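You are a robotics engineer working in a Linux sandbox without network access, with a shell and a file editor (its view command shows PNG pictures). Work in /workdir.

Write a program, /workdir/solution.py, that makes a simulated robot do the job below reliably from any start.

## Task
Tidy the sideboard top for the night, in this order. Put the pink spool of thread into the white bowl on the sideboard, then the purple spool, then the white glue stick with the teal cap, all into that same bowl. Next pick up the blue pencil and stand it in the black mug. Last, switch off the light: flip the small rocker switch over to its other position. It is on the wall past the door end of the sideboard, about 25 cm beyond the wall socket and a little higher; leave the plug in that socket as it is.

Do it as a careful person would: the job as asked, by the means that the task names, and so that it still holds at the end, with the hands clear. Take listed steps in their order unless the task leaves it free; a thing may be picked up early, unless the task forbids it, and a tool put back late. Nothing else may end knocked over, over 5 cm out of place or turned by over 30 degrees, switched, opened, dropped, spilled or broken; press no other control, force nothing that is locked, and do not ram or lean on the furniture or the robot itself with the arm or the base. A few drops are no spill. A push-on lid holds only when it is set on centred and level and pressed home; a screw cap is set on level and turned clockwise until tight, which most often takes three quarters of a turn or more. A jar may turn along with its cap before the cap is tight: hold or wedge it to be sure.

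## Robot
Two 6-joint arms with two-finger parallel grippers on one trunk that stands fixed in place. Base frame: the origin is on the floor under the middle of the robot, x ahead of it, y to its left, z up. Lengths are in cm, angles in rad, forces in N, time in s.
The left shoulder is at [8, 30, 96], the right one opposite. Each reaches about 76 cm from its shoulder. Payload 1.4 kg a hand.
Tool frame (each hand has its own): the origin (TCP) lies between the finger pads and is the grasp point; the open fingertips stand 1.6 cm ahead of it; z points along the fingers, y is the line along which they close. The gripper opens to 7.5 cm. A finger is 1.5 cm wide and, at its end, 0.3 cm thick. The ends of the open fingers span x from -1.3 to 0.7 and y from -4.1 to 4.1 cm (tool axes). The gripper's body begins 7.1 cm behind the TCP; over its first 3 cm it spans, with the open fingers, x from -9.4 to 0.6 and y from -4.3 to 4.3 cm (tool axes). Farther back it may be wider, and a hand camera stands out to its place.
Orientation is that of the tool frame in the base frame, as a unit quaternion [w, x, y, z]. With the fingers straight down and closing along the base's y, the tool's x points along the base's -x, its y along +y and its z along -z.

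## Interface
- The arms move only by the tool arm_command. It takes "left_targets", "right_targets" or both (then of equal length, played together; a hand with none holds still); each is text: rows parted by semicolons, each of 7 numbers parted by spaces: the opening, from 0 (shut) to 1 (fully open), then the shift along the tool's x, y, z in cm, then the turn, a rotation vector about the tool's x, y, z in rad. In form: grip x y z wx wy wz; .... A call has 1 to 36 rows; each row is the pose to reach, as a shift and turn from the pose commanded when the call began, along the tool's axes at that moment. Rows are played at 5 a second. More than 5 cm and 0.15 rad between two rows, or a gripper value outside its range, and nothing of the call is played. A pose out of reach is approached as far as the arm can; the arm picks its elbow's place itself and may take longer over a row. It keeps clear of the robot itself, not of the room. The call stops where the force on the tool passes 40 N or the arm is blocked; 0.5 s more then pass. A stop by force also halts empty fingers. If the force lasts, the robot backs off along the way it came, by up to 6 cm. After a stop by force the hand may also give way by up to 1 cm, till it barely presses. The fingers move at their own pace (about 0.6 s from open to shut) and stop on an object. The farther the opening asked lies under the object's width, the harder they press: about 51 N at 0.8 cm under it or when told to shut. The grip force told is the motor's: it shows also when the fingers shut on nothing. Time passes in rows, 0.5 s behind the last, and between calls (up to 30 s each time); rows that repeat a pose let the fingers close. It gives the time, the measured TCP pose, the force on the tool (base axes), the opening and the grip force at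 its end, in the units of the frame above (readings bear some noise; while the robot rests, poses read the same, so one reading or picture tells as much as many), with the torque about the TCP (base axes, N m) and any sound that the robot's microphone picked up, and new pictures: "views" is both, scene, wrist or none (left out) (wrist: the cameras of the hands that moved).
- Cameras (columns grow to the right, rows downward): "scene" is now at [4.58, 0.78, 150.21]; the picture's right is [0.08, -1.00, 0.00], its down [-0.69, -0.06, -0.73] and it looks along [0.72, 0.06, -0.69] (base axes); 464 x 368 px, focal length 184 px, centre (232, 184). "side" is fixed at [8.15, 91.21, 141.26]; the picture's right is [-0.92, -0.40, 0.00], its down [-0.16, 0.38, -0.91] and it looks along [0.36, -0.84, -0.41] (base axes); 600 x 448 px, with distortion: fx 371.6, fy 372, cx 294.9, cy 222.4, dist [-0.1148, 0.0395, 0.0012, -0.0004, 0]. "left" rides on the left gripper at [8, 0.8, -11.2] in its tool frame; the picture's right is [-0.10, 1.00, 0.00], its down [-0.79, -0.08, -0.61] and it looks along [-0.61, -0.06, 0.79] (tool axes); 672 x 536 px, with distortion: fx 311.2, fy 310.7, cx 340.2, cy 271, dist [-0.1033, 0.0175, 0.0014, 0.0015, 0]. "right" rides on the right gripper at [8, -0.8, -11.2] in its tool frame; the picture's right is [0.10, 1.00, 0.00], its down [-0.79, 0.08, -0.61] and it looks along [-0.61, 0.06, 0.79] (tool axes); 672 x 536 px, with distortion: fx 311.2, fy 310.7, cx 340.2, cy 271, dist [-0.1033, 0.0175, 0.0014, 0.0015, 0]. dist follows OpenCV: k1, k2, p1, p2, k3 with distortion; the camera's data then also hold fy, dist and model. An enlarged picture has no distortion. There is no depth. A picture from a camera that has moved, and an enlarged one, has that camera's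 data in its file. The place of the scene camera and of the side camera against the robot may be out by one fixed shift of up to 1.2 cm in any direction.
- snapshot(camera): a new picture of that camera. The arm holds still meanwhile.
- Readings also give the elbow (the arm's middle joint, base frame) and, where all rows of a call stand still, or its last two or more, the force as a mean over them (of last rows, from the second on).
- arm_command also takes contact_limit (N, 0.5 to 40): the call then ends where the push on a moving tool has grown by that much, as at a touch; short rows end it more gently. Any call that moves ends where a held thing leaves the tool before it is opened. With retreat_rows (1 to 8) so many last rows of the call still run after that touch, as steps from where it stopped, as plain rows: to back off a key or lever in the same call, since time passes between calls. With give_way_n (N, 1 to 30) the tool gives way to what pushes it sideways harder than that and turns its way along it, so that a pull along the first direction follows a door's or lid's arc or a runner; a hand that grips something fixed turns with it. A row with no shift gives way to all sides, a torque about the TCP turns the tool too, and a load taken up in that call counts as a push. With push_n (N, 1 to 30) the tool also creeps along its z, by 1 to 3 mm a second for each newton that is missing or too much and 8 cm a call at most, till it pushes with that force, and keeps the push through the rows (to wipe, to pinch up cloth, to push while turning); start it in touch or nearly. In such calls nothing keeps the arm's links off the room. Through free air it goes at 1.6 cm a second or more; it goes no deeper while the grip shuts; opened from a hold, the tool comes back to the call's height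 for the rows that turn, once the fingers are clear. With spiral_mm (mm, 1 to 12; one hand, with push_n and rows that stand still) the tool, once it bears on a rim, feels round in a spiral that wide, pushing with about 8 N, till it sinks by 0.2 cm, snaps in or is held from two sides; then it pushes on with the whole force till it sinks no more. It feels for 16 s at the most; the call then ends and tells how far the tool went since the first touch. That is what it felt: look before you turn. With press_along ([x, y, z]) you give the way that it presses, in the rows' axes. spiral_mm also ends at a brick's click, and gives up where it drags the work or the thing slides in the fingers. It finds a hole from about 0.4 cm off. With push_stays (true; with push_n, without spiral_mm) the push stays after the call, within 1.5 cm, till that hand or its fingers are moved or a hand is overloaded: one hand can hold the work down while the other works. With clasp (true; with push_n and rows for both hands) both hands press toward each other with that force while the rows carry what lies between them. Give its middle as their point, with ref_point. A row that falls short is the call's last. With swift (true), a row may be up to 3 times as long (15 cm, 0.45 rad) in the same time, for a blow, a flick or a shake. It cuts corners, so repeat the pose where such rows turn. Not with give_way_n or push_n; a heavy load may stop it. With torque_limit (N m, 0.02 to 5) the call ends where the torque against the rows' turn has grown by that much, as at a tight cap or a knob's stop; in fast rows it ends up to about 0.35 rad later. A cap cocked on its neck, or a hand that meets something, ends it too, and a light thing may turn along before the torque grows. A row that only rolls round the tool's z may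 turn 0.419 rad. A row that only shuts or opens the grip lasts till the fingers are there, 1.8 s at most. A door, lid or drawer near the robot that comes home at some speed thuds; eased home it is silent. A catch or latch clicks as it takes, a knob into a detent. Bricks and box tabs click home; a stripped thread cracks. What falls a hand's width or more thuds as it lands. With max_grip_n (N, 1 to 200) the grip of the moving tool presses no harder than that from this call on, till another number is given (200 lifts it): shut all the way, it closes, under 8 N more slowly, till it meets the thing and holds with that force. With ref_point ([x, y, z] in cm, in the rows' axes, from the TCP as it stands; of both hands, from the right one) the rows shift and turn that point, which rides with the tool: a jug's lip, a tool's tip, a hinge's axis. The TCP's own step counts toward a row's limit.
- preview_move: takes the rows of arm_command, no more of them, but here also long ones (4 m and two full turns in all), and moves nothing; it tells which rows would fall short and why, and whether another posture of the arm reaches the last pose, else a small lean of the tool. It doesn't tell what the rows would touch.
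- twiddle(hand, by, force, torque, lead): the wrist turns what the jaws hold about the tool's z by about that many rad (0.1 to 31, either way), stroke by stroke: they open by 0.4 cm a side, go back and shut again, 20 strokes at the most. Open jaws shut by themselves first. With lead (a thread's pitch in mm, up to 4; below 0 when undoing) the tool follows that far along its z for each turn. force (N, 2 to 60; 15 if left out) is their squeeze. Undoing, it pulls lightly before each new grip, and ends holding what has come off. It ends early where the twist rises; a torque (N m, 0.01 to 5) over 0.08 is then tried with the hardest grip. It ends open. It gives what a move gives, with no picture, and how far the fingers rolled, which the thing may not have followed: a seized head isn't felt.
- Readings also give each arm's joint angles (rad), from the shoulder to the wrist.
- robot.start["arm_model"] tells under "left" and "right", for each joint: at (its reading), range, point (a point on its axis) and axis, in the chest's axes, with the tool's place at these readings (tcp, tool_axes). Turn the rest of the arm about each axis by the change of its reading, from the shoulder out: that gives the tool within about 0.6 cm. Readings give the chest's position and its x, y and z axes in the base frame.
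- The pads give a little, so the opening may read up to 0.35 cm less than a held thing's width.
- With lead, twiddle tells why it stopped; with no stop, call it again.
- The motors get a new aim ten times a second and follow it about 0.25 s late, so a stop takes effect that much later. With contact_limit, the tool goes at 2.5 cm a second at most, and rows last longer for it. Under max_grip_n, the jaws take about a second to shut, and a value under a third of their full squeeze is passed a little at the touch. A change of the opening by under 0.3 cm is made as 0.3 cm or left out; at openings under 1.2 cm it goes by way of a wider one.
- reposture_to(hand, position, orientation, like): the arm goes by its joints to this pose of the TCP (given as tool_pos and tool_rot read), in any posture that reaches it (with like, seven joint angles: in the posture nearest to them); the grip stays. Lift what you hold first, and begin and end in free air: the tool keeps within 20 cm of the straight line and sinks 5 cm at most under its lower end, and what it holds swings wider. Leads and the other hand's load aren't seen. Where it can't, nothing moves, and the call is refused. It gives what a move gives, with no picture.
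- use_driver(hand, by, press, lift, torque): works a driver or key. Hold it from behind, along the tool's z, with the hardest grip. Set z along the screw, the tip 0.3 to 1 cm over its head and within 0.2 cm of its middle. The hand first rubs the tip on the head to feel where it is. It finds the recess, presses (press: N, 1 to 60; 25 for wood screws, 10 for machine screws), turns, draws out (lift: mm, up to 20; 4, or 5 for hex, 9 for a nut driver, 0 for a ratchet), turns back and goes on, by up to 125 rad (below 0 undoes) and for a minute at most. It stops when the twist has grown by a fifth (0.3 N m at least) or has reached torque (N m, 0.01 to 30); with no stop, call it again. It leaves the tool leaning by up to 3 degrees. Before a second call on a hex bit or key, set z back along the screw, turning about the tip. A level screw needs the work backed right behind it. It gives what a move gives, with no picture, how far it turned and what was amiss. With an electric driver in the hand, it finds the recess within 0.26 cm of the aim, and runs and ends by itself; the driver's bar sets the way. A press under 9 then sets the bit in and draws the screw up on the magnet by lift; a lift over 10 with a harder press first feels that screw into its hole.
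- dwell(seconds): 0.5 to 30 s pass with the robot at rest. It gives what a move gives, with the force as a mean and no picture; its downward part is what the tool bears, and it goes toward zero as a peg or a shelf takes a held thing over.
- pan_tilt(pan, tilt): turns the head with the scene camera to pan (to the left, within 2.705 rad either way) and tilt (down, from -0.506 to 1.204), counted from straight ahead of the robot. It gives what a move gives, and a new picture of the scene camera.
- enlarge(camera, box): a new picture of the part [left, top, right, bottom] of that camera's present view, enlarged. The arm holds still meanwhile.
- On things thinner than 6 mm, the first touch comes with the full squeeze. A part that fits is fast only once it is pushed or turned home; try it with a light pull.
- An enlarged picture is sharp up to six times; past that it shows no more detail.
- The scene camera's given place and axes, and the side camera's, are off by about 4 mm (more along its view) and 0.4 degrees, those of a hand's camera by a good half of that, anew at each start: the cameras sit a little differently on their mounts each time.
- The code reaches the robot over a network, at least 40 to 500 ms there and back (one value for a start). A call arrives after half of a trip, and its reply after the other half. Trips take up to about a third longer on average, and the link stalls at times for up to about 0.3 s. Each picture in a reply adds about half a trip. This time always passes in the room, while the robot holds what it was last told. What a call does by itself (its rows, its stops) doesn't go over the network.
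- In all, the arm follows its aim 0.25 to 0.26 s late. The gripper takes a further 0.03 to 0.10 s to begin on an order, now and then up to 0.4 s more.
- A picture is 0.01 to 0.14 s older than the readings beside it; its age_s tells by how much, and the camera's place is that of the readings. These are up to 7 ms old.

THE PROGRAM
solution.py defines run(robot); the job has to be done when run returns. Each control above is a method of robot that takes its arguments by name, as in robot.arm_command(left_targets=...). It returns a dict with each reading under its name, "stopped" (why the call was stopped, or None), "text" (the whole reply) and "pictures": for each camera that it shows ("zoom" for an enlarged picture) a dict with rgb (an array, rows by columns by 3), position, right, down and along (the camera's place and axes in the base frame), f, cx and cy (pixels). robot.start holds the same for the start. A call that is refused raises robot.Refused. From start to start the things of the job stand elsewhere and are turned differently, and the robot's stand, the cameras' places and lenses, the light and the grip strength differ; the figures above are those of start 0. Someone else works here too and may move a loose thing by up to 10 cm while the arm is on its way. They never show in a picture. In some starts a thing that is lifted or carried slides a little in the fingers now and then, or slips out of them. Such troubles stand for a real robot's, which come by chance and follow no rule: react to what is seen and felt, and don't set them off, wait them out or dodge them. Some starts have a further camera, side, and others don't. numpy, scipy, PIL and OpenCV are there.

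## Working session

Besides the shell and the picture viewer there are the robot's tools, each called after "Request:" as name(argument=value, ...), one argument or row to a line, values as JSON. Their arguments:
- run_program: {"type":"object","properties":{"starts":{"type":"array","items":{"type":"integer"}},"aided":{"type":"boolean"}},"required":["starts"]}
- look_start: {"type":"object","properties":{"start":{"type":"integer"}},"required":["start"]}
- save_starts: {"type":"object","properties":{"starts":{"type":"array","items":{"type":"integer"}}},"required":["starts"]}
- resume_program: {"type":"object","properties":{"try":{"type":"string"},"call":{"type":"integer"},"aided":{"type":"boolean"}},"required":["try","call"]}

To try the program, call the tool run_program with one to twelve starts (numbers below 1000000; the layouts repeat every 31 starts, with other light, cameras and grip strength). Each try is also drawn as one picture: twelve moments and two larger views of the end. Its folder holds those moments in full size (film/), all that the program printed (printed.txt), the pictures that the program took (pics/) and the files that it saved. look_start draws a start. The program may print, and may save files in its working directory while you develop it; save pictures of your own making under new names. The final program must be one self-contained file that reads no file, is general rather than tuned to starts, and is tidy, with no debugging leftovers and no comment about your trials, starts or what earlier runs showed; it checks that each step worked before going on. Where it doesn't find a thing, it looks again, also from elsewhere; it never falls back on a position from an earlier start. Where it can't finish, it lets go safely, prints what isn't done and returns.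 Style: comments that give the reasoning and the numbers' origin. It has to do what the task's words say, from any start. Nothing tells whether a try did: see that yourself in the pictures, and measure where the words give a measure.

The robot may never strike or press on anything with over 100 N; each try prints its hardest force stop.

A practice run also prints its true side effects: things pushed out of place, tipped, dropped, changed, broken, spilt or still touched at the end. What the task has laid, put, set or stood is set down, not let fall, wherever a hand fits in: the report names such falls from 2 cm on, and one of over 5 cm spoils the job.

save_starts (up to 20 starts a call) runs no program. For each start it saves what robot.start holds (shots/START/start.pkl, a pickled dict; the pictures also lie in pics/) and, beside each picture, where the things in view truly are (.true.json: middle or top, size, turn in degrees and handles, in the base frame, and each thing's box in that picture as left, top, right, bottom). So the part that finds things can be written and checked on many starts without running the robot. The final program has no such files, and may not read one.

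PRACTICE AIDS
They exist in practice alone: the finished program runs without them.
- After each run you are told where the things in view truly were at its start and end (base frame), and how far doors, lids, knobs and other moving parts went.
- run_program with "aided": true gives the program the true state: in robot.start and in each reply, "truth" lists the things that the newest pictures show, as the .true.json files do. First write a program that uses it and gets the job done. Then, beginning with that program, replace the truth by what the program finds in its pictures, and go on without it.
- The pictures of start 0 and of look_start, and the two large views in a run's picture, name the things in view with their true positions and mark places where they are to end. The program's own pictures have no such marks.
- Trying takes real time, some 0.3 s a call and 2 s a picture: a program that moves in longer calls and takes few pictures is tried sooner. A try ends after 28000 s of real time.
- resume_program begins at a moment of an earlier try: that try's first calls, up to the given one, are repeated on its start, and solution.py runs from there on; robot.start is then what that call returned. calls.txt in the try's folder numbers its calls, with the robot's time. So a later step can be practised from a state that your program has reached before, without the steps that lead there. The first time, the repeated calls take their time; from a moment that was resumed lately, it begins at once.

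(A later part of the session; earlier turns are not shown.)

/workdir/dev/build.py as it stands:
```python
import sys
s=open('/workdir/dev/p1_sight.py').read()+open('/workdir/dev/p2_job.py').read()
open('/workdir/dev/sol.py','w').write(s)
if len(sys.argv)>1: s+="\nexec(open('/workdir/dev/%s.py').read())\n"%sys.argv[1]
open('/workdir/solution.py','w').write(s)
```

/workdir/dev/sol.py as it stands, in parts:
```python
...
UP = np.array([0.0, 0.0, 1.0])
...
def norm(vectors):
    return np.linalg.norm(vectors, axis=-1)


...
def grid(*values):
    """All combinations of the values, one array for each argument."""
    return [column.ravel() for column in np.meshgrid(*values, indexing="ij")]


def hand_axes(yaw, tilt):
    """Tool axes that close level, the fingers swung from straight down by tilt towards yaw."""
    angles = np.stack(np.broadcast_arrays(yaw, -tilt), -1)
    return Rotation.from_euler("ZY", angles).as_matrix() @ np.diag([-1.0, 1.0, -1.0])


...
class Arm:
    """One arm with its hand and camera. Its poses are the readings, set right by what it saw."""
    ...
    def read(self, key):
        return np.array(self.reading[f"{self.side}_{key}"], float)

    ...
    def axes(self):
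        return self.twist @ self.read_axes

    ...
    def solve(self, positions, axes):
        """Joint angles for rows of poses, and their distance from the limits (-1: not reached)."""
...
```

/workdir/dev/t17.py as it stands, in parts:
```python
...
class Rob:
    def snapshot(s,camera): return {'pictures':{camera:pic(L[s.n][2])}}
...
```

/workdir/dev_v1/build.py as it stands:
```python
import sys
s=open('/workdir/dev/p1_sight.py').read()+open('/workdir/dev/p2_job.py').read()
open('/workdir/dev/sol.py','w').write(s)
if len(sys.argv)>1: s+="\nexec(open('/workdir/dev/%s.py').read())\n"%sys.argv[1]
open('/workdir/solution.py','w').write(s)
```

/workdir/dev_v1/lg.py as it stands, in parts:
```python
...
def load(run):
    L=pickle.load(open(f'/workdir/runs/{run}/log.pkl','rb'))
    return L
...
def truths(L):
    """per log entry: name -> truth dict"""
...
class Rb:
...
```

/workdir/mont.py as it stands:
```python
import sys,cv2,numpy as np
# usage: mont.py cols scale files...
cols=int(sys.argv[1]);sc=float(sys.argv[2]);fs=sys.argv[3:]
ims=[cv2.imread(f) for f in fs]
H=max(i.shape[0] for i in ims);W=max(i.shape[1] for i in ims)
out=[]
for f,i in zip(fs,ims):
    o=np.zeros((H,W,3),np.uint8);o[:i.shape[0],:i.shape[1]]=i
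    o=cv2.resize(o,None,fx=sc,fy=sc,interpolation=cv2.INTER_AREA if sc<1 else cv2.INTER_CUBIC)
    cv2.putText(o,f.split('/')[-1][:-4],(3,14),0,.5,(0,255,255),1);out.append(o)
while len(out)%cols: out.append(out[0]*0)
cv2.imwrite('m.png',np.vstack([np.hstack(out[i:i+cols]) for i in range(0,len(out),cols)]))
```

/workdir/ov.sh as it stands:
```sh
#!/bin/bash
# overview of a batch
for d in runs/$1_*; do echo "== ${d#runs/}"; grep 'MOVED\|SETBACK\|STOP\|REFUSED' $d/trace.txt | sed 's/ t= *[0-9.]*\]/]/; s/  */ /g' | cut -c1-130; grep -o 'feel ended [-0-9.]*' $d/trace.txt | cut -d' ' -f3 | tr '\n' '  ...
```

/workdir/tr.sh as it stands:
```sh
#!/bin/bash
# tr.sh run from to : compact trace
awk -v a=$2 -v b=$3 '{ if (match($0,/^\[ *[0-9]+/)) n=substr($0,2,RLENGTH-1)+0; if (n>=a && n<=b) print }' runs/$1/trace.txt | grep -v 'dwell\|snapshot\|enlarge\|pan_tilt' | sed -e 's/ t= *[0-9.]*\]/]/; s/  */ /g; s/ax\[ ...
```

Request:
run_program(
  starts=[66,64,68,70,72,73,74,75],
  aided=true,
)

```text
start 66: the program ran to its end; ended at 271 s after 175 calls; force stops 0; side effects: none; picture: runs/021_start66/film.png
truly, at the start (base frame, cm): thread spool middle [53.8, -2.4, 82.1], turned -87.0 degrees; finished blue flower bowl middle [49.0, 10.0, 83.0], turned 90.0 degrees; thread spool middle [36.0, -9.2, 82.1], turned 113.0 degrees; glue stick middle [45.3, -4.3, 84.8], turned -140.0 degrees; pencil middle [40.2, 28.9, 80.4], turned -27.0 degrees; mug middle [47.0, 42.4, 84.7], turned 93.0 degrees; light switch rocker middle [73.4, -35.0, 119.3], turned to 7.0 degrees (shut -7.0, open 7.0); iron heat dial middle [63.8, 9.5, 88.5], turned to 0.0 degrees (shut 0.0, open 270.0); silicone iron rest middle [63.8, 11.0, 80.3], turned -90.0 degrees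; iron middle [63.8, 11.0, 88.2], turned -90.0 degrees; gift card middle [42.8, 62.0, 80.2], its own corners [[39.5, 68.6, 80.0], [38.6, 55.9, 80.0], [46.1, 55.4, 80.0], [47.0, 68.1, 80.0]], 100% lying open; iron cord middle [65.8, -12.7, 73.8]; ink pad middle [62.8, 59.0, 80.8], turned -90.0 degrees; top sideboard drawer middle [47.2, 57.0, 63.0], slid to 0.0 (shut 0.0, open 30.8); iron plug middle [73.8, -11.0, 104.0], turned -90.0 degrees
truly, at the end (base frame, cm): thread spool middle [47.1, 8.6, 82.6], turned -96.0 degrees; finished blue flower bowl middle [49.0, 10.0, 83.0], turned 90.0 degrees; thread spool middle [51.5, 8.7, 82.6], turned 138.0 degrees; glue stick middle [49.4, 11.9, 85.3], turned -127.0 degrees; pencil middle [47.2, 42.5, 87.9], turned 76.0 degrees; mug middle [47.0, 42.4, 84.7], turned 93.0 degrees; light switch rocker middle [73.4, -35.0, 119.3], turned to -7.0 degrees (shut -7.0, open 7.0); gift card middle [42.8, 62.0, 80.2], its own corners [[39.5, 68.6, 80.0], [38.6, 55.9, 80.0], [46.1, 55.4, 80.0], [47.0, 68.1, 80.0]], 100% lying open; stained plywood gift tag middle [42.8, 79.0, 80.1], turned -81.0 degrees; ink pad middle [62.8, 59.0, 80.8], turned -90.0 degrees; iron plug middle [73.8, -11.0, 104.0], turned -90.0 degrees
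truly, parts that move: light switch rocker turns from -7 (shut) to 7 (open) degrees: 7 at the start, -7 to 7 on the way, -7 at the end; iron heat dial turns from 0 (shut) to 270 (open) degrees: 0 at the start, 0 to 0 on the way, 0 at the end; top sideboard drawer slides from 0 (shut) to 308 (open) mm: 0 at the start, 0 to 0 on the way, 0 at the end; right sideboard door turns from 0 (shut) to 108 (open) degrees: 0 at the start, 0 to 0 on the way, 0 at the end
All done.

start 64: the program ran to its end; ended at 339 s after 194 calls; force stops 1, the hardest at 40 N; side effects: none; picture: runs/021_start64/film.png
truly, at the start (base frame, cm): thread spool middle [56.3, -13.0, 82.1], turned -148.0 degrees; finished blue flower bowl middle [54.0, 5.0, 83.0], turned 90.0 degrees; thread spool middle [40.0, -3.9, 82.1], turned 145.0 degrees; glue stick middle [42.0, -13.9, 84.8], turned 132.0 degrees; pencil middle [41.8, 26.0, 80.4], turned -119.0 degrees; mug middle [57.1, 31.1, 84.7], turned 123.0 degrees; light switch rocker middle [78.4, -40.0, 119.3], turned to 7.0 degrees (shut -7.0, open 7.0); gift card middle [47.8, 57.0, 80.2], its own corners [[44.5, 63.6, 80.0], [43.6, 50.9, 80.0], [51.1, 50.4, 80.0], [52.0, 63.1, 80.0]], 100% lying open; top sideboard drawer middle [52.2, 52.0, 63.0], slid to 0.0 (shut 0.0, open 30.8); ink pad middle [67.8, 54.0, 80.8], turned -90.0 degrees; iron cord middle [70.8, -17.7, 73.8]; silicone iron rest middle [68.8, 6.0, 80.3], turned -90.0 degrees; iron heat dial middle [68.8, 4.5, 88.5], turned to 0.0 degrees (shut 0.0, open 270.0); iron middle [68.8, 6.0, 88.2], turned -90.0 degrees; iron plug middle [78.8, -16.0, 104.0], turned -90.0 degrees
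truly, at the end (base frame, cm): thread spool middle [55.6, 7.1, 82.6], turned -120.0 degrees; finished blue flower bowl middle [54.0, 5.0, 83.0], turned 90.0 degrees; thread spool middle [51.7, 5.4, 82.6], turned -162.0 degrees; glue stick middle [54.2, 2.9, 85.3], turned 154.0 degrees; pencil middle [57.8, 32.5, 88.9], turned 113.0 degrees; mug middle [57.1, 31.1, 84.7], turned 123.0 degrees; light switch rocker middle [78.4, -40.0, 119.3], turned to -7.0 degrees (shut -7.0, open 7.0); stained plywood gift tag middle [47.8, 74.0, 80.1], turned -81.0 degrees
truly, parts that move: light switch rocker turns from -7 (shut) to 7 (open) degrees: 7 at the start, -7 to 7 on the way, -7 at the end; top sideboard drawer slides from 0 (shut) to 308 (open) mm: 0 at the start, 0 to 0 on the way, 0 at the end; iron heat dial turns from 0 (shut) to 270 (open) degrees: 0 at the start, 0 to 0 on the way, 0 at the end; right sideboard door turns from 0 (shut) to 108 (open) degrees: 0 at the start, 0 to 0 on the way, 0 at the end
All done.

start 68: the program ran to its end; ended at 310 s after 180 calls; force stops 0; side effects: none; picture: runs/021_start68/film.png
truly, at the start (base frame, cm): thread spool middle [45.3, -6.0, 82.1], turned 40.0 degrees; finished blue flower bowl middle [52.4, 13.7, 83.0], turned -89.0 degrees; thread spool middle [47.8, 1.7, 82.1], turned -59.0 degrees; glue stick middle [40.5, 15.0, 84.8], turned 69.0 degrees; pencil middle [42.9, 29.4, 80.4], turned -54.0 degrees; mug middle [62.4, 33.5, 84.7], turned 143.0 degrees; light switch rocker middle [78.4, -35.0, 119.3], turned to 7.0 degrees (shut -7.0, open 7.0); gift card middle [47.8, 62.0, 80.2], its own corners [[44.5, 68.6, 80.0], [43.6, 55.9, 80.0], [51.1, 55.4, 80.0], [52.0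, 68.1, 80.0]], 100% lying open; iron heat dial middle [68.8, 9.5, 88.5], turned to 0.0 degrees (shut 0.0, open 270.0); silicone iron rest middle [68.8, 11.0, 80.3], turned -90.0 degrees; iron middle [68.8, 11.0, 88.2], turned -90.0 degrees; iron cord middle [70.8, -12.7, 73.8]; top sideboard drawer middle [52.2, 57.0, 63.0], slid to 0.0 (shut 0.0, open 30.8); ink pad middle [67.8, 59.0, 80.8], turned -90.0 degrees
truly, at the end (base frame, cm): thread spool middle [50.4, 15.0, 82.6], turned 61.0 degrees; finished blue flower bowl middle [52.4, 13.7, 83.0], turned -89.0 degrees; thread spool middle [54.3, 14.9, 82.6], turned -28.0 degrees; glue stick middle [52.5, 11.3, 85.3], turned 69.0 degrees; pencil middle [62.9, 34.0, 87.7], turned -66.0 degrees; mug middle [62.4, 33.5, 84.7], turned 143.0 degrees; light switch rocker middle [78.4, -35.0, 119.3], turned to -7.0 degrees (shut -7.0, open 7.0); gift card middle [47.8, 62.0, 80.2], its own corners [[44.5, 68.6, 80.0], [43.6, 55.9, 80.0], [51.1, 55.4, 80.0], [52.0, 68.1, 80.0]], 100% lying open
truly, parts that move: light switch rocker turns from -7 (shut) to 7 (open) degrees: 7 at the start, -7 to 7 on the way, -7 at the end; iron heat dial turns from 0 (shut) to 270 (open) degrees: 0 at the start, 0 to 0 on the way, 0 at the end; top sideboard drawer slides from 0 (shut) to 308 (open) mm: 0 at the start, 0 to 0 on the way, 0 at the end; right sideboard door turns from 0 (shut) to 108 (open) degrees: 0 at the start, 0 to 0 on the way, 0 at the end
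All done.

start 70: the program ran to its end; ended at 295 s after 191 calls; force stops 0; side effects: none; picture: runs/021_start70/film.png
truly, at the start (base frame, cm): thread spool middle [48.6, -1.3, 82.1], turned 69.0 degrees; finished blue flower bowl middle [43.8, 12.5, 83.0], turned -89.0 degrees; thread spool middle [43.3, -0.5, 82.1], turned 140.0 degrees; glue stick middle [29.8, 16.4, 84.8], turned -158.0 degrees; pencil middle [37.7, 38.0, 80.4], turned -81.0 degrees; mug middle [49.8, 44.4, 84.7], turned 110.0 degrees; light switch rocker middle [68.4, -30.0, 119.3], turned to 7.0 degrees (shut -7.0, open 7.0); iron heat dial middle [58.8, 14.5, 88.5], turned to 0.0 degrees (shut 0.0, open 270.0); iron middle [58.8, 16.0, 88.2], turned -90.0 degrees; silicone iron rest middle [58.8, 16.0, 80.3], turned -90.0 degrees; iron cord middle [60.8, -7.7, 73.8]; ink pad middle [57.8, 64.0, 80.8], turned -90.0 degrees; iron plug middle [68.8, -6.0, 104.0], turned -90.0 degrees; top sideboard drawer middle [42.2, 62.0, 63.0], slid to 0.0 (shut 0.0, open 30.8)
truly, at the end (base frame, cm): thread spool middle [41.8, 11.4, 82.6], turned 86.0 degrees; finished blue flower bowl middle [43.8, 12.5, 83.0], turned -89.0 degrees; thread spool middle [45.4, 11.5, 82.6], turned 175.0 degrees; glue stick middle [43.6, 14.4, 85.3], turned -174.0 degrees; pencil middle [49.2, 44.1, 87.7], turned -45.0 degrees; mug middle [49.8, 44.4, 84.7], turned 110.0 degrees; light switch rocker middle [68.4, -30.0, 119.3], turned to -7.0 degrees (shut -7.0, open 7.0); ink pad middle [57.8, 64.0, 80.8], turned -90.0 degrees
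truly, parts that move: light switch rocker turns from -7 (shut) to 7 (open) degrees: 7 at the start, -7 to 7 on the way, -7 at the end; iron heat dial turns from 0 (shut) to 270 (open) degrees: 0 at the start, 0 to 0 on the way, 0 at the end; top sideboard drawer slides from 0 (shut) to 308 (open) mm: 0 at the start, 0 to 0 on the way, 0 at the end; right sideboard door turns from 0 (shut) to 108 (open) degrees: 0 at the start, 0 to 0 on the way, 0 at the end
All done.

start 72: the program ran to its end; ended at 284 s after 186 calls; force stops 0; side effects: none; picture: runs/021_start72/film.png
truly, at the start (base frame, cm): thread spool middle [51.3, -7.4, 82.1], turned -120.0 degrees; finished blue flower bowl middle [54.0, 5.0, 83.0], turned 90.0 degrees; thread spool middle [40.9, -10.9, 82.1], turned -171.0 degrees; glue stick middle [41.3, -2.9, 84.8], turned 158.0 degrees; pencil middle [41.6, 10.6, 80.4], turned -104.0 degrees; mug middle [50.9, 35.4, 84.7], turned 166.0 degrees; light switch rocker middle [78.4, -40.0, 119.3], turned to 7.0 degrees (shut -7.0, open 7.0); gift card middle [47.8, 57.0, 80.2], its own corners [[44.5, 63.6, 80.0], [43.6, 50.9, 80.0], [51.1, 50.4, 80.0], [52.0, 63.1, 80.0]], 100% lying open; top sideboard drawer middle [52.2, 52.0, 63.0], slid to 0.0 (shut 0.0, open 30.8); ink pad middle [67.8, 54.0, 80.8], turned -90.0 degrees; iron cord middle [70.8, -17.7, 73.8]; iron heat dial middle [68.8, 4.5, 88.5], turned to 0.0 degrees (shut 0.0, open 270.0); silicone iron rest middle [68.8, 6.0, 80.3], turned -90.0 degrees; iron middle [68.8, 6.0, 88.2], turned -90.0 degrees; iron plug middle [78.8, -16.0, 104.0], turned -90.0 degrees
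truly, at the end (base frame, cm): thread spool middle [55.6, 7.4, 82.6], turned -104.0 degrees; finished blue flower bowl middle [54.0, 5.0, 83.0], turned 90.0 degrees; thread spool middle [54.1, 2.9, 82.6], turned 101.0 degrees; glue stick middle [52.3, 5.8, 85.3], turned 171.0 degrees; pencil middle [52.3, 37.8, 88.7], turned 96.0 degrees; mug middle [50.9, 35.4, 84.7], turned 166.0 degrees; light switch rocker middle [78.4, -40.0, 119.3], turned to -7.0 degrees (shut -7.0, open 7.0); gift card middle [47.8, 57.0, 80.2], its own corners [[44.5, 63.6, 80.0], [43.6, 50.9, 80.0], [51.1, 50.4, 80.0], [52.0, 63.1, 80.0]], 100% lying open
truly, parts that move: light switch rocker turns from -7 (shut) to 7 (open) degrees: 7 at the start, -7 to 7 on the way, -7 at the end; top sideboard drawer slides from 0 (shut) to 308 (open) mm: 0 at the start, 0 to 0 on the way, 0 at the end; iron heat dial turns from 0 (shut) to 270 (open) degrees: 0 at the start, 0 to 0 on the way, 0 at the end; right sideboard door turns from 0 (shut) to 108 (open) degrees: 0 at the start, 0 to 0 on the way, 0 at the end
All done.

start 73: the program ran to its end; ended at 293 s after 202 calls; force stops 0; side effects: none; picture: runs/021_start73/film.png
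truly, at the start (base frame, cm): thread spool middle [39.2, -3.2, 82.1], turned 18.0 degrees; finished blue flower bowl middle [44.0, 10.0, 83.0], turned 90.0 degrees; thread spool middle [30.4, -10.6, 82.1], turned 14.0 degrees; glue stick middle [41.3, -8.1, 84.8], turned -63.0 degrees; pencil middle [38.5, 31.2, 80.4], turned 94.0 degrees; mug middle [59.7, 32.2, 84.7], turned 16.0 degrees; light switch rocker middle [68.4, -35.0, 119.3], turned to 7.0 degrees (shut -7.0, open 7.0); iron heat dial middle [58.8, 9.5, 88.5], turned to 0.0 degrees (shut 0.0, open 270.0); silicone iron rest middle [58.8, 11.0, 80.3], turned -90.0 degrees; iron middle [58.8, 11.0, 88.2], turned -90.0 degrees; iron cord middle [60.8, -12.7, 73.8]; gift card middle [37.8, 62.0, 80.2], its own corners [[34.5, 68.6, 80.0], [33.6, 55.9, 80.0], [41.1, 55.4, 80.0], [42.0, 68.1, 80.0]], 100% lying open; ink pad middle [57.8, 59.0, 80.8], turned -90.0 degrees; top sideboard drawer middle [42.2, 57.0, 63.0], slid to 0.0 (shut 0.0, open 30.8); iron plug middle [68.8, -11.0, 104.0], turned -90.0 degrees
truly, at the end (base frame, cm): thread spool middle [41.2, 10.1, 82.6], turned 72.0 degrees; finished blue flower bowl middle [44.0, 10.0, 83.0], turned 90.0 degrees; thread spool middle [46.2, 11.3, 82.6], turned 1.0 degrees; glue stick middle [44.5, 7.3, 85.3], turned -39.0 degrees; pencil middle [56.9, 34.3, 88.7], turned 104.0 degrees; mug middle [59.7, 32.2, 84.7], turned 16.0 degrees; light switch rocker middle [68.4, -35.0, 119.3], turned to -7.0 degrees (shut -7.0, open 7.0); gift card middle [37.8, 62.0, 80.2], its own corners [[34.5, 68.6, 80.0], [33.6, 55.9, 80.0], [41.1, 55.4, 80.0], [42.0, 68.1, 80.0]], 100% lying open; ink pad middle [57.8, 59.0, 80.8], turned -90.0 degrees; iron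 plug middle [68.8, -11.0, 104.0], turned -90.0 degrees
truly, parts that move: light switch rocker turns from -7 (shut) to 7 (open) degrees: 7 at the start, -7 to 7 on the way, -7 at the end; iron heat dial turns from 0 (shut) to 270 (open) degrees: 0 at the start, 0 to 0 on the way, 0 at the end; top sideboard drawer slides from 0 (shut) to 308 (open) mm: 0 at the start, 0 to 0 on the way, 0 at the end; right sideboard door turns from 0 (shut) to 108 (open) degrees: 0 at the start, 0 to 0 on the way, 0 at the end
All done.

start 74: the program ran to its end; ended at 281 s after 182 calls; force stops 0; side effects: none; picture: runs/021_start74/film.png
truly, at the start (base frame, cm): thread spool middle [43.0, 4.8, 82.1], turned 164.0 degrees; finished blue flower bowl middle [44.0, 15.0, 83.0], turned 90.0 degrees; thread spool middle [44.8, -5.8, 82.1], turned 43.0 degrees; glue stick middle [32.2, 15.2, 84.8], turned 106.0 degrees; pencil middle [39.6, 35.9, 80.4], turned 86.0 degrees; mug middle [56.8, 38.7, 84.7], turned 134.0 degrees; light switch rocker middle [68.4, -30.0, 119.3], turned to 7.0 degrees (shut -7.0, open 7.0); iron heat dial middle [58.8, 14.5, 88.5], turned to 0.0 degrees (shut 0.0, open 270.0); iron middle [58.8, 16.0, 88.2], turned -90.0 degrees; silicone iron rest middle [58.8, 16.0, 80.3], turned -90.0 degrees; iron cord middle [60.8, -7.7, 73.8]; gift card middle [37.8, 67.0, 80.2], its own corners [[34.5, 73.6, 80.0], [33.6, 60.9, 80.0], [41.1, 60.4, 80.0], [42.0, 73.1, 80.0]], 100% lying open; ink pad middle [57.8, 64.0, 80.8], turned -90.0 degrees; iron plug middle [68.8, -6.0, 104.0], turned -90.0 degrees; top sideboard drawer middle [42.2, 62.0, 63.0], slid to 0.0 (shut 0.0, open 30.8)
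truly, at the end (base frame, cm): thread spool middle [41.1, 15.1, 82.6], turned -120.0 degrees; finished blue flower bowl middle [44.0, 15.0, 83.0], turned 90.0 degrees; thread spool middle [45.0, 13.0, 82.6], turned 22.0 degrees; glue stick middle [45.4, 16.7, 85.3], turned 116.0 degrees; pencil middle [56.3, 39.7, 88.8], turned 117.0 degrees; mug middle [56.8, 38.7, 84.7], turned 134.0 degrees; light switch rocker middle [68.4, -30.0, 119.3], turned to -7.0 degrees (shut -7.0, open 7.0); gift card middle [37.8, 67.0, 80.2], its own corners [[34.5, 73.6, 80.0], [33.6, 60.9, 80.0], [41.1, 60.4, 80.0], [42.0, 73.1, 80.0]], 100% lying open; ink pad middle [57.8, 64.0, 80.8], turned -90.0 degrees
truly, parts that move: light switch rocker turns from -7 (shut) to 7 (open) degrees: 7 at the start, -7 to 7 on the way, -7 at the end; iron heat dial turns from 0 (shut) to 270 (open) degrees: 0 at the start, 0 to 0 on the way, 0 at the end; top sideboard drawer slides from 0 (shut) to 308 (open) mm: 0 at the start, 0 to 0 on the way, 0 at the end; right sideboard door turns from 0 (shut) to 108 (open) degrees: 0 at the start, 0 to 0 on the way, 0 at the end
All done.

start 75: the program ran to its end; ended at 311 s after 183 calls; force stops 0; side effects: none; picture: runs/021_start75/film.png
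truly, at the start (base frame, cm): thread spool middle [55.2, -8.3, 82.1], turned 76.0 degrees; finished blue flower bowl middle [49.0, 10.0, 83.0], turned 90.0 degrees; thread spool middle [48.7, -3.0, 82.1], turned 114.0 degrees; glue stick middle [35.5, 1.2, 84.8], turned -35.0 degrees; pencil middle [39.0, 29.2, 80.4], turned -124.0 degrees; mug middle [61.1, 35.7, 84.7], turned 9.0 degrees; light switch rocker middle [73.4, -35.0, 119.3], turned to 7.0 degrees (shut -7.0, open 7.0); iron heat dial middle [63.8, 9.5, 88.5], turned to 0.0 degrees (shut 0.0, open 270.0); silicone iron rest middle [63.8, 11.0, 80.3], turned -90.0 degrees; iron middle [63.8, 11.0, 88.2], turned -90.0 degrees; gift card middle [42.8, 62.0, 80.2], its own corners [[39.5, 68.6, 80.0], [38.6, 55.9, 80.0], [46.1, 55.4, 80.0], [47.0, 68.1, 80.0]], 100% lying open; iron cord middle [65.8, -12.7, 73.8]; ink pad middle [62.8, 59.0, 80.8], turned -90.0 degrees; top sideboard drawer middle [47.2, 57.0, 63.0], slid to 0.0 (shut 0.0, open 30.8); iron plug middle [73.8, -11.0, 104.0], turned -90.0 degrees
truly, at the end (base frame, cm): thread spool middle [50.5, 12.3, 82.6], turned 108.0 degrees; finished blue flower bowl middle [49.0, 10.0, 83.0], turned 90.0 degrees; thread spool middle [50.2, 8.3, 82.6], turned 129.0 degrees; glue stick middle [47.2, 10.9, 85.3], turned -20.0 degrees; pencil middle [58.2, 36.9, 87.8], turned -55.0 degrees; mug middle [61.1, 35.7, 84.7], turned 9.0 degrees; light switch rocker middle [73.4, -35.0, 119.3], turned to -7.0 degrees (shut -7.0, open 7.0); gift card middle [42.8, 62.0, 80.2], its own corners [[39.5, 68.6, 80.0], [38.6, 55.9, 80.0], [46.1, 55.4, 80.0], [47.0, 68.1, 80.0]], 100% lying open; ink pad middle [62.8, 59.0, 80.8], turned -90.0 degrees
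truly, parts that move: light switch rocker turns from -7 (shut) to 7 (open) degrees: 7 at the start, -7 to 7 on the way, -7 at the end; iron heat dial turns from 0 (shut) to 270 (open) degrees: 0 at the start, 0 to 0 on the way, 0 at the end; top sideboard drawer slides from 0 (shut) to 308 (open) mm: 0 at the start, 0 to 0 on the way, 0 at the end; right sideboard door turns from 0 (shut) to 108 (open) degrees: 0 at the start, 0 to 0 on the way, 0 at the end
All done.
```

```bash
cd /workdir && ./ov.sh 021 | grep -v 'MOVED pencil.*89.1\]' | cut -c1-130; python3 dev/pg.py 021 | cut -c1-150
```

```text
== 021_start64
[ 28] MOVED pink spool [56.3, -13.0, 82.1] [56.7, -13.4, 82.2] z [80.0, 84.3] [80.0, 84.3] tilt 1
[137] MOVED pencil [41.8, 26.0, 80.4] [42.2, 25.8, 80.4] z [80.0, 80.8] [79.9, 80.9] tilt 15
[188] r rows=4 pos=[ 77.83 -39.68 118.8 ] F=[ 8. -2. -1.] open=0.0 gf=0.2 STOP stopped in row 2 (right hand): the force on the too
-0.09 0.22 0.72 -0.20 -0.59 1.11 
== 021_start66
[ 28] MOVED pink spool [53.8, -2.4, 82.1] [54.0, -2.8, 82.1] z [80.0, 84.3] [80.0, 84.3] tilt 0
0.08 0.18 -0.13 -0.23 -0.68 -0.29 
== 021_start68
[151] MOVED pencil [63.9, 34.5, 87.9] [62.9, 34.0, 87.7] z [80.5, 95.2] [80.5, 95.0] tilt 111
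0.00 0.18 0.09 0.01 0.09 -0.06 
== 021_start70
[118] MOVED pencil [37.7, 38.0, 80.4] [38.1, 30.2, 80.4] z [80.0, 80.8] [80.0, 80.8] tilt 0
[137] MOVED pencil [38.1, 30.2, 80.4] [38.4, 30.2, 80.4] z [80.0, 80.8] [79.9, 80.9] tilt 19
[161] MOVED pencil [49.6, 45.0, 88.2] [49.1, 44.9, 88.3] z [80.5, 95.9] [80.5, 96.2] tilt 102
[162] MOVED pencil [49.1, 44.9, 88.3] [49.2, 44.1, 87.7] z [80.5, 96.2] [80.5, 95.0] tilt 108
0.15 0.57 0.16 -0.49 -0.27 0.15 
== 021_start72
[ 28] MOVED pink spool [51.3, -7.4, 82.1] [51.5, -7.6, 82.2] z [80.0, 84.3] [80.0, 84.3] tilt 0
[ 86] MOVED purple spool [54.5, 2.9, 82.6] [54.1, 2.9, 82.6] z [80.5, 84.8] [80.5, 84.8] tilt 0
-0.11 0.28 0.04 -0.31 -0.77 0.11 
== 021_start73
[ 43] MOVED pink spool [41.7, 10.1, 82.8] [41.2, 10.2, 82.6] z [80.4, 85.2] [80.5, 84.8] tilt 0
[121] MOVED pencil [38.5, 31.2, 80.4] [32.6, 30.5, 80.4] z [80.0, 80.8] [79.9, 80.9] tilt 18
0.27 -0.14 0.03 -0.35 0.27 -0.05 
== 021_start74
[ 28] MOVED pink spool [43.0, 4.8, 82.1] [42.6, 4.8, 82.2] z [80.0, 84.3] [80.0, 84.3] tilt 1
[ 61] MOVED purple spool [44.8, -5.8, 82.1] [44.6, -6.1, 82.2] z [80.0, 84.3] [80.0, 84.3] tilt 0
0.66 0.40 -0.04 -0.05 0.39 0.33 
== 021_start75
[ 28] MOVED pink spool [55.2, -8.3, 82.1] [55.5, -8.8, 82.2] z [80.0, 84.3] [80.0, 84.3] tilt 0
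[ 65] MOVED purple spool [48.7, -3.0, 82.1] [48.3, -3.0, 82.2] z [80.0, 84.3] [80.0, 84.3] tilt 1
[152] MOVED pencil [59.2, 37.5, 88.0] [58.2, 36.9, 87.8] z [80.5, 95.5] [80.5, 95.1] tilt 117
0.12 0.68 -0.06 -0.48 0.07 0.43 
021_start64 l [42.32 26.25] yaw -120 tilt -20 skew 0 grip 5.0 $0.78  feel-0.20 open=0.58 IH[ 0.3 -0.1  0.2] sw1.7
021_start66 l [40.4 28. ] yaw -28 tilt 0 skew -1 grip 5.0 $0.61  feel-0.23 open=0.6 IH[0.8 0.2 0.2] sw-0.3
021_start68 l [42.53 29.07] yaw 126 tilt -20 skew 0 grip 5.0 $0.89  feel0.01 open=0.59 IH[-0.5  0.  -0.2] sw0.8
021_start70 l [38.97 36.72] yaw 99 tilt -20 skew 0 grip 5.0 $0.62  feel-0.49
021_start70 l [39.25 28.9 ] yaw 99 tilt -20 skew 0 grip 5.0 $0.39  feel-0.49 open=0.53 IH[-0.5 -0.1 -0.1] sw-0.0
021_start72 l [41.36 10.78] yaw -104 tilt 0 skew 0 grip 5.0 $0.70  feel-0.31 open=0.59 IH[ 0.2 -0.   0.1] sw0.9
021_start73 l [38.19 32.9 ] yaw 94 tilt -20 skew 0 grip 5.0 $0.62  feel-0.35
021_start73 l [32.28 32.26] yaw 96 tilt -20 skew 0 grip 5.0 $0.34  feel-0.35 open=0.54 IH[-0.5 -0.2  1.3] sw-13.1
021_start74 l [40.2  37.46] yaw 86 tilt -20 skew 0 grip 5.0 $0.54  feel-0.05 open=0.61 IH[-0.  -0.3 -0.2] sw1.0
021_start75 l [39.32 29.76] yaw 56 tilt -10 skew 0 grip 5.0 $0.53  feel-0.48 open=0.59 IH[-0.9 -0.1 -0.1] sw-0.0
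```

```bash
cd /workdir && ./tr.sh 021_start64 166 196 | grep -v '^ ' | cut -c1-175; cd dev; python3 - <<'EOF'
from lg import *
L=[l for l in load('021_start64') if l[0]!='preview_move']
for i in range(178,191):
    n,k,r=L[i]
    T=[t for t in (r.get('truth') or []) if 'rocker' in t['name']] if not isinstance(r.get('truth'),dict) else [t for t in r['truth']['things'] if 'rocker' in t['name']]
    print(i,np.array(r['right_joint angles']),k.get('right_targets','').split(';')[-1],r.get('heard'))
EOF
```

```text
[166] switch: [ 81.49 -40.66 118.28] ax[1. 0. 0.] s0.70 err[ 3.09 -0.66 -1.02] 
[167] switch: [ 79.35 -39.64 119.47] ax[1. 0. 0.] s0.86 err[0.95 0.36 0.17] 
[167] switch: [ 79.35 -39.64 119.47] ax[1. 0. 0.] s0.86 err[0.95 0.36 0.17] lean=0.791026832880379 
[167] press
[167] travel right [ 65.72 -39.54 115.21] yt(-5, 120)
[168] r rows=18 pos=[ 65.27 -40.15 115.04] F=[-1. 0. 1.] open=0.0 
[169] r rows=3 pos=[ 65.69 -39.47 115.15] F=[-8. 1. -1.] open=0.0 
[171] look twist=[-0.53 -4.43 1.66] bias=[ 0.2 -0.1 -0.1 -4.1 -0.4 1.9] yt(-4, 120) 
[172] switch: [ 78.96 -40.48 119.34] ax[1. 0. 0.] s0.95 err[ 0.56 -0.48 0.04] (1.4s)
[173] r rows=6 pos=[ 71.08 -39.32 118.1 ] F=[-8. 1. -0.] open=0.0 
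[175] look twist=[-0.72 -4.48 1.63] bias=[ 0.2 -0.2 -0.2 -4.2 -0.5 1.8] yt(-5, 121) 
[176] switch: [ 79.4 -39.56 119.67] ax[1. 0. 0.] s0.85 err[1. 0.44 0.37] 
[177] r rows=5 pos=[ 73.26 -39.68 120.14] F=[-8. 1. -1.] open=0.0 
[178] r rows=4 pos=[ 75.25 -39.49 120.31] F=[-12. 1. -1.] open=0.0 
[178] feel line=[ 76.72 -39.52 120.21]
[179] r rows=4 pos=[ 75.51 -39.54 120.33] F=[-8. 1. -1.] open=0.0 
[180] r rows=4 pos=[ 75.86 -39.57 120.28] F=[-7. 0. -1.] open=0.0 
[181] r rows=4 pos=[ 76.17 -39.59 120.19] F=[-8. 1. -1.] open=0.0 
[182] r rows=4 pos=[ 76.44 -39.48 120.22] F=[-3. -1. -0.] open=0.0 
[183] r rows=4 pos=[ 76.73 -39.49 120.23] F=[-0. -1. 2.] open=0.0 
[184] r rows=4 pos=[ 77.12 -39.48 120.2 ] F=[ 7. -1. 3.] open=0.0 
[185] r rows=4 pos=[ 77.54 -39.53 119.35] F=[ 8. -1. 2.] open=0.0 
[186] r rows=4 pos=[ 77.13 -39.47 121.07] F=[-0. -1. 1.] open=0.0 
[187] r rows=4 pos=[ 77.34 -39.46 120.49] F=[-4. 1. 2.] open=0.0 
[188] r rows=4 pos=[ 77.83 -39.68 118.8 ] F=[ 8. -2. -1.] open=0.0 STOP row 2 : the force on the tool passed its limit at 40 N (the readings are from after the stop) heard: cl
[188] feel ended 1.11 past 
[189] r rows=11 pos=[ 74.14 -39.37 121.7 ] F=[-15. 3. -3.] open=0.0 
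[190] r rows=8 pos=[ 67.68 -39.47 117.76] F=[ 2. -0. -2.] open=0.0 
[191] r rows=18 pos=[ 36.6 -40.11 101.55] F=[ 2. -1. 2.] open=0.0 
[193] switch: [ 81.32 -40.59 118.36] ax[1. 0. 0.] s0.68 err[ 2.92 -0.59 -0.94] 
[194] switch: [ 79.2 -39.57 119.55] ax[1. 0. 0.] s0.85 err[0.8 0.43 0.25] 
[194] switch: [ 79.2 -39.57 119.55] ax[1. 0. 0.] s0.85 err[0.8 0.43 0.25] lean=-0.7018254811258858 
[194] END
178 [-0.15  0.97  0.    0.81 -0.65  1.52  0.  ] 0.0000 0.7595 0.3718 1.7833 -0.0005 -0.0002 0.0004 None
179 [-0.15  0.99  0.    0.77 -0.64  1.52  0.  ] 0.0000 0.1701 0.0152 0.2515 0.0000 0.0000 0.0000 None
180 [-0.15  1.02  0.    0.72 -0.61  1.52  0.  ] 0.0000 0.1831 0.0393 0.2422 0.0000 0.0000 0.0000 None
181 [-0.15  1.04  0.    0.67 -0.59  1.52  0.  ] 0.0000 0.1550 0.0585 0.2534 0.0000 0.0000 0.0000 None
182 [-0.15  1.07  0.    0.63 -0.57  1.52  0.  ] 0.0000 0.1134 0.0669 0.2722 0.0000 0.0000 0.0000 None
183 [-0.15  1.1   0.    0.56 -0.54  1.52 -0.  ] 0.0000 0.1314 0.0130 0.2701 0.0000 0.0000 0.0000 None
184 [-0.15  1.15  0.    0.47 -0.48  1.52 -0.  ] 0.0000 0.1173 0.0134 0.2300 0.0000 0.0000 0.0000 None
185 [-0.15  1.19  0.    0.41 -0.46  1.52 -0.  ] 0.0000 0.0805 0.0020 0.1842 0.0000 0.0000 0.0000 None
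186 [-0.15  1.22  0.    0.3  -0.41  1.52 -0.  ] 0.0000 -0.3109 0.0184 0.3624 0.0000 0.0000 0.0000 None
187 [-0.14  1.23  0.    0.3  -0.41  1.52 -0.  ] 0.0000 0.4737 0.0038 -0.0094 0.0000 0.0000 0.0000 None
188 [-0.15  1.24  0.    0.33 -0.42  1.51  0.01] 0.0000 0.2107 -0.0063 0.1226 0.0000 0.0000 0.0000 click
189 [-0.15  0.92  0.    0.88 -0.72  1.52  0.  ] 0.0000 -1.0211 -0.2353 -2.2698 0.0000 0.0000 0.0000 None
190 [-0.17  0.62  0.    1.51 -0.98  1.5   0.01] 0.0000 -2.1061 -0.9109 -7.2105 0.0000 0.0000 0.0000 None
```

```bash
cd /workdir/dev && cat > t25.py <<'EOF'
from lg import *
from sol import *
L=[l for l in load('021_start64') if l[0]!='preview_move']
arm=Arm(Rb(pickle.load(open('/workdir/shots/2/start.pkl','rb'))),'right');arm.bias=np.radians([.2,-.2,-.2,-4.2,-.5,1.8])
print(arm.limits, arm.pivots, arm.rest_tcp)
inward=np.array([1.,0,0]);spot=np.array([79.35,-39.64,119.47])+.28*5.5*UP-.9*inward
sw=np.arange(-20,11,5);ti=np.arange(100,146,5)
swing,tilt=grid(np.radians(sw),np.radians(ti));axes=hand_axes(swing,tilt)
pos=spot-1.6*axes[...,2]-np.outer(.7*abs(np.cos(tilt)),inward)
j,s=arm.solve(pos,axes);print(ti);print(np.column_stack([sw,np.where(s>0,j[:,2],0).reshape(len(sw),-1)]))
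EOF
python3 t25.py; cd ..; for d in runs/01[3-8]_* runs/02[01]_*; do grep -H 'heard: click' $d/trace.txt 2>/dev/null | grep -o 'start[0-9]*\|pos=\[ *7[5-9][^]]*\]' | tr '\n' ' ' | grep pos; done | head -20
```

```text
[[-2.58 -1.54  0.03 -1.54  0.03 -2.06]
 [ 3.02  2.06  3.05  1.54  3.11  2.06]] [[  6.   -30.    91.89]
 [  8.   -30.01  95.98]
 [ 19.92 -30.07 119.53]
 [ 44.13 -30.21 112.44]
 [ 47.99 -30.23 104.99]
 [ 44.   -30.23 101.51]] [ 39.45 -30.3   88.46]
[100 105 110 115 120 125 130 135 140 145]
[[-20.     0.     0.     0.     0.46   0.49   0.42   0.     0.     0.     0.  ]
 [-15.     0.     0.     0.44   0.56   0.59   0.55   0.37   0.     0.     0.  ]
 [-10.     0.     0.     0.5    0.61   0.63   0.59   0.46   0.     0.     0.  ]
 [ -5.     0.     0.     0.5    0.61   0.63   0.6    0.47   0.     0.     0.  ]
 [  0.     0.     0.     0.45   0.57   0.6    0.56   0.39   0.     0.     0.  ]
 [  5.     0.     0.     0.24   0.48   0.51   0.45   0.     0.     0.     0.  ]
 [ 10.     0.     0.     0.     0.     0.24   0.     0.     0.     0.     0.  ]]
start28 pos=[ 75.85 -34.94 120.33] 
start29 pos=[ 76.42 -29.47 120.84] 
start6 pos=[ 75.35 -34.4  120.11] 
start40 pos=[ 75.51 -29.62 121.37] 
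start41 pos=[ 76.52 -40.18 120.85] 
start46 pos=[ 75.56 -29.49 120.62] 
start50 pos=[ 76.3  -35.04 120.46] 
start55 pos=[ 76.8  -30.21 120.2 ] 
start55 pos=[ 76.69 -30.37 120.26] 
start71 pos=[ 76.57 -29.56 120.49] 
start64 pos=[ 77.83 -39.68 118.8 ] 
start72 pos=[ 76.16 -39.16 120.29] 
```

```bash
cd /workdir && cat > solution.py <<'EOF'
def run(robot):
    def rocker(r):
        t = r["truth"]; t = t["things"] if isinstance(t, dict) else t
        return [x for x in t if "rocker" in x["name"]]
    for _ in range(3):
        r = robot.dwell(seconds=0.5); print(r["right_tool_pos"], r["right_wrist_force"], r["right_joint angles"])
    print(rocker(robot.snapshot(camera="right")))
    robot.enlarge(camera="right", box=[230, 130, 450, 310])
    p = robot.pan_tilt(pan=-0.5, tilt=0.35)
    robot.enlarge(camera="scene", box=[200, 155, 264, 206])
EOF
```

```text
(no output)
```

Request:
resume_program(
  try="021_start64",
  call=184,
  aided=true,
)

```text
start 64: the program ran to its end; ended at 328 s after 7 calls; force stops 0; side effects: none; picture: runs/022_start64/film.png
truly, at the start (base frame, cm): thread spool middle [56.3, -13.0, 82.1], turned -148.0 degrees; finished blue flower bowl middle [54.0, 5.0, 83.0], turned 90.0 degrees; thread spool middle [40.0, -3.9, 82.1], turned 145.0 degrees; glue stick middle [42.0, -13.9, 84.8], turned 132.0 degrees; pencil middle [41.8, 26.0, 80.4], turned -119.0 degrees; mug middle [57.1, 31.1, 84.7], turned 123.0 degrees; light switch rocker middle [78.4, -40.0, 119.3], turned to 7.0 degrees (shut -7.0, open 7.0); gift card middle [47.8, 57.0, 80.2], its own corners [[44.5, 63.6, 80.0], [43.6, 50.9, 80.0], [51.1, 50.4, 80.0], [52.0, 63.1, 80.0]], 100% lying open; top sideboard drawer middle [52.2, 52.0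, 63.0], slid to 0.0 (shut 0.0, open 30.8); ink pad middle [67.8, 54.0, 80.8], turned -90.0 degrees; iron cord middle [70.8, -17.7, 73.8]; silicone iron rest middle [68.8, 6.0, 80.3], turned -90.0 degrees; iron heat dial middle [68.8, 4.5, 88.5], turned to 0.0 degrees (shut 0.0, open 270.0); iron middle [68.8, 6.0, 88.2], turned -90.0 degrees; iron plug middle [78.8, -16.0, 104.0], turned -90.0 degrees
truly, at the end (base frame, cm): thread spool middle [55.6, 7.1, 82.6], turned -120.0 degrees; finished blue flower bowl middle [54.0, 5.0, 83.0], turned 90.0 degrees; thread spool middle [51.7, 5.4, 82.6], turned -162.0 degrees; glue stick middle [54.2, 2.9, 85.3], turned 154.0 degrees; pencil middle [57.8, 32.5, 88.9], turned 113.0 degrees; mug middle [57.1, 31.1, 84.7], turned 123.0 degrees; light switch rocker middle [78.4, -40.0, 119.3], turned to 7.0 degrees (shut -7.0, open 7.0); iron plug middle [78.8, -16.0, 104.0], turned -90.0 degrees; gift card middle [47.8, 57.0, 80.2], its own corners [[44.5, 63.6, 80.0], [43.6, 50.9, 80.0], [51.1, 50.4, 80.0], [52.0, 63.1, 80.0]], 100% lying open; stained plywood gift tag middle [47.8, 74.0, 80.1], turned -81.0 degrees
truly, parts that move: light switch rocker turns from -7 (shut) to 7 (open) degrees: 7 at the start, 7 to 7 on the way, 7 at the end; top sideboard drawer slides from 0 (shut) to 308 (open) mm: 0 at the start, 0 to 0 on the way, 0 at the end; iron heat dial turns from 0 (shut) to 270 (open) degrees: 0 at the start, 0 to 0 on the way, 0 at the end; right sideboard door turns from 0 (shut) to 108 (open) degrees: 0 at the start, 0 to 0 on the way, 0 at the end
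[79.75, -40.12, 117.75] [6.0, -0.7, 0.6] [-0.147, 1.147, 0.0, 0.475, -0.487, 1.525, -0.002]
[79.76, -40.11, 117.74] [6.7, -1.0, 2.7] [-0.147, 1.147, 0.0, 0.475, -0.487, 1.525, -0.002]
[79.76, -40.11, 117.72] [5.9, -1.1, 1.5] [-0.147, 1.147, 0.0, 0.475, -0.487, 1.525, -0.002]
[{'name': 'light switch rocker', 'centre': [78.4, -40.0, 119.3], 'handles': [[78.4, -40.0, 117.3]], 'moves': 'turns', 'axis': [0.0, -1.0, 0.0], 'pivot': [78.5, -40.0, 119.3], 'now': 7.0, 'shut_open': [-7.0, 7.0]}]
```

```bash
cd /workdir && python3 dev/build.py; ls runs/022_start64/pics | grep png | tail -5; python3 mont.py 3 0.7 $(ls runs/022_start64/pics/*.png | tail -4 | grep -v scene) runs/021_start64/pics/$(ls runs/021_start64/pics | grep 'zoom.png' | tail -3 | head -1)
```

```text
225_right.png
226_zoom.png
227_scene.png
228_zoom.png
```

View /workdir/m.png

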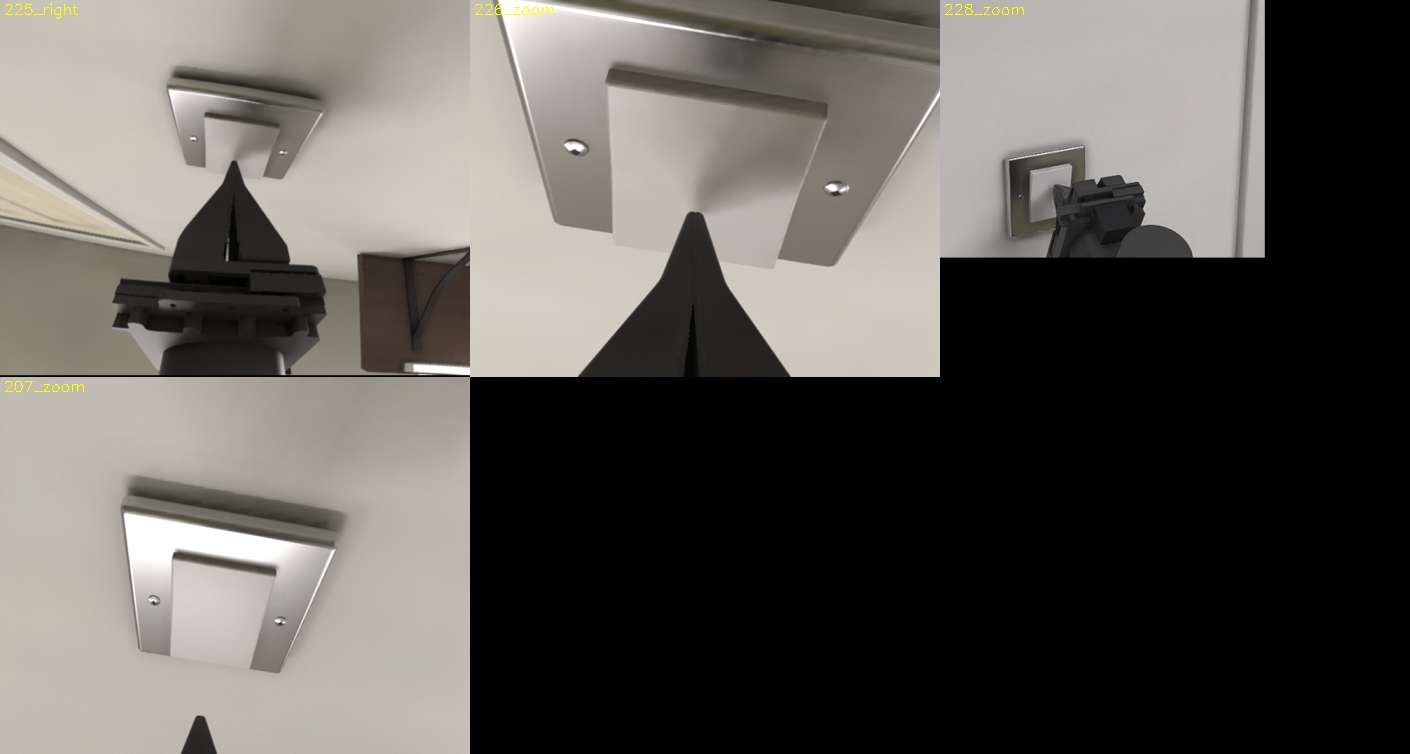

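```bash
cd /workdir/dev && cat > t26.py <<'EOF'
import glob,re
from lg import *
rows={}
for d in sorted(glob.glob('/workdir/runs/0[012]*_start*')):
    try: L=load(d.split('/')[-1]);T=open(d+'/trace.txt').read()
    except: continue
    b=re.findall(r'bias=\[(.*?)\]',T)
    tr=truths(L)
    for (n,k,r),t in zip(L,tr):
        if n=='arm_command' and 'click' in str(r.get('heard')) and 'switch' in t and b:
            p=np.array(r['right_tool_pos']);c=np.array(t['switch']['centre']);S=np.array([8,-30,96.])
            D=np.linalg.norm(p-S);need=np.linalg.norm(c+[0,0,1.5]-S)
            rows[d.split('start')[1]]=(round(D-need,2),d[-11:],c[:2],np.array(b[-1].split(),float),round(r['right_joint angles'][3],2),round(D,1))
R=sorted(rows.values(),key=lambda r:r[0])
for r in R[:3]+R[-9:]: print(*r)
X=np.array([[1,*r[3][[1,2,3,4]]] for r in R]);y=np.array([r[0] for r in R]);c=np.linalg.lstsq(X,y,rcond=None)[0]
print(len(R),'mean',y.mean(),'sd',y.std(),c,(y-X@c).std(),'bias3 mean/sd',X[:,3].mean(),X[:,3].std())
print(np.sort(X[:,3]).round(1))
from collections import Counter
print(Counter((round(r[2][0]),round(r[2][1])) for k,r in rows.items() if int(k)<31 or 1))
EOF
python3 t26.py
```

```text
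-2.39 020_start55 [ 78.4 -30. ] [ 0.8  0.3  0.3  1.3  2.6 -0.5] 1.0 72.2
-2.37 012_start24 [ 78.4 -30. ] [0.9 0.7 0.7 0.7 2.4 0.2] 1.0 72.3
-2.35 016_start49 [ 73.4 -40. ] [ 1.   0.5  0.5  4.2  1.4 -2.2] 1.05 68.3
-1.14 /013_start5 [ 68.4 -40. ] [ 0.8 -0.7 -0.7 -0.7  2.4  3.5] 1.09 64.9
-1.08 021_start75 [ 73.4 -35. ] [ 0.1  0.1  0.1 -0.8  1.4  0.9] 1.05 69.0
-1.01 021_start72 [ 78.4 -40. ] [ 0.1  0.   0.  -2.2 -0.1  3.1] 0.77 74.3
-1.0 /013_start0 [ 73.4 -30. ] [-0.3 -0.6 -0.6 -0.6 -0.1 -7.1] 1.16 68.9
-0.94 014_start42 [ 68.4 -35. ] [ 0.9 -1.5 -1.5 -1.5  1.1  1.9] 1.08 64.5
-0.92 020_start67 [ 68.4 -40. ] [ 0.2 -0.  -0.  -1.7  2.2  3.3] 1.09 65.1
-0.67 021_start73 [ 68.4 -35. ] [ 1.1 -0.2 -0.2 -3.9  1.4  2. ] 1.05 64.8
-0.4 013_start29 [ 78.4 -30. ] [-0.2 -1.1 -1.1 -1.1  0.8 -0.2] 0.77 74.2
0.68 021_start64 [ 78.4 -40. ] [ 0.2 -0.2 -0.2 -4.2 -0.5  1.8] 0.33 76.0
43 mean -1.4648837209302326 sd 0.5549036040025257 [-1.36 -0.12 -0.12 -0.23 -0.1 ] 0.2537764554588232 bias3 mean/sd 0.08139534883720928 1.62727562507965
[-4.2 -3.9 -2.2 -1.7 -1.6 -1.5 -1.4 -1.1 -1.  -0.8 -0.8 -0.7 -0.7 -0.6 -0.5 -0.4 -0.4 -0.4 -0.3 -0.1 -0.1 -0.1  0.   0.1  0.1  0.1  0.4  0.6  0.7  0.8  1.1  1.2  1.2  1.3  1.3  1.4  1.4  1.8  2.
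  2.4  2.9  3.   4.2]
Counter({(73, -30): 6, (68, -35): 6, (78, -30): 6, (73, -35): 6, (68, -30): 5, (73, -40): 4, (78, -35): 4, (68, -40): 3, (78, -40): 3})
```

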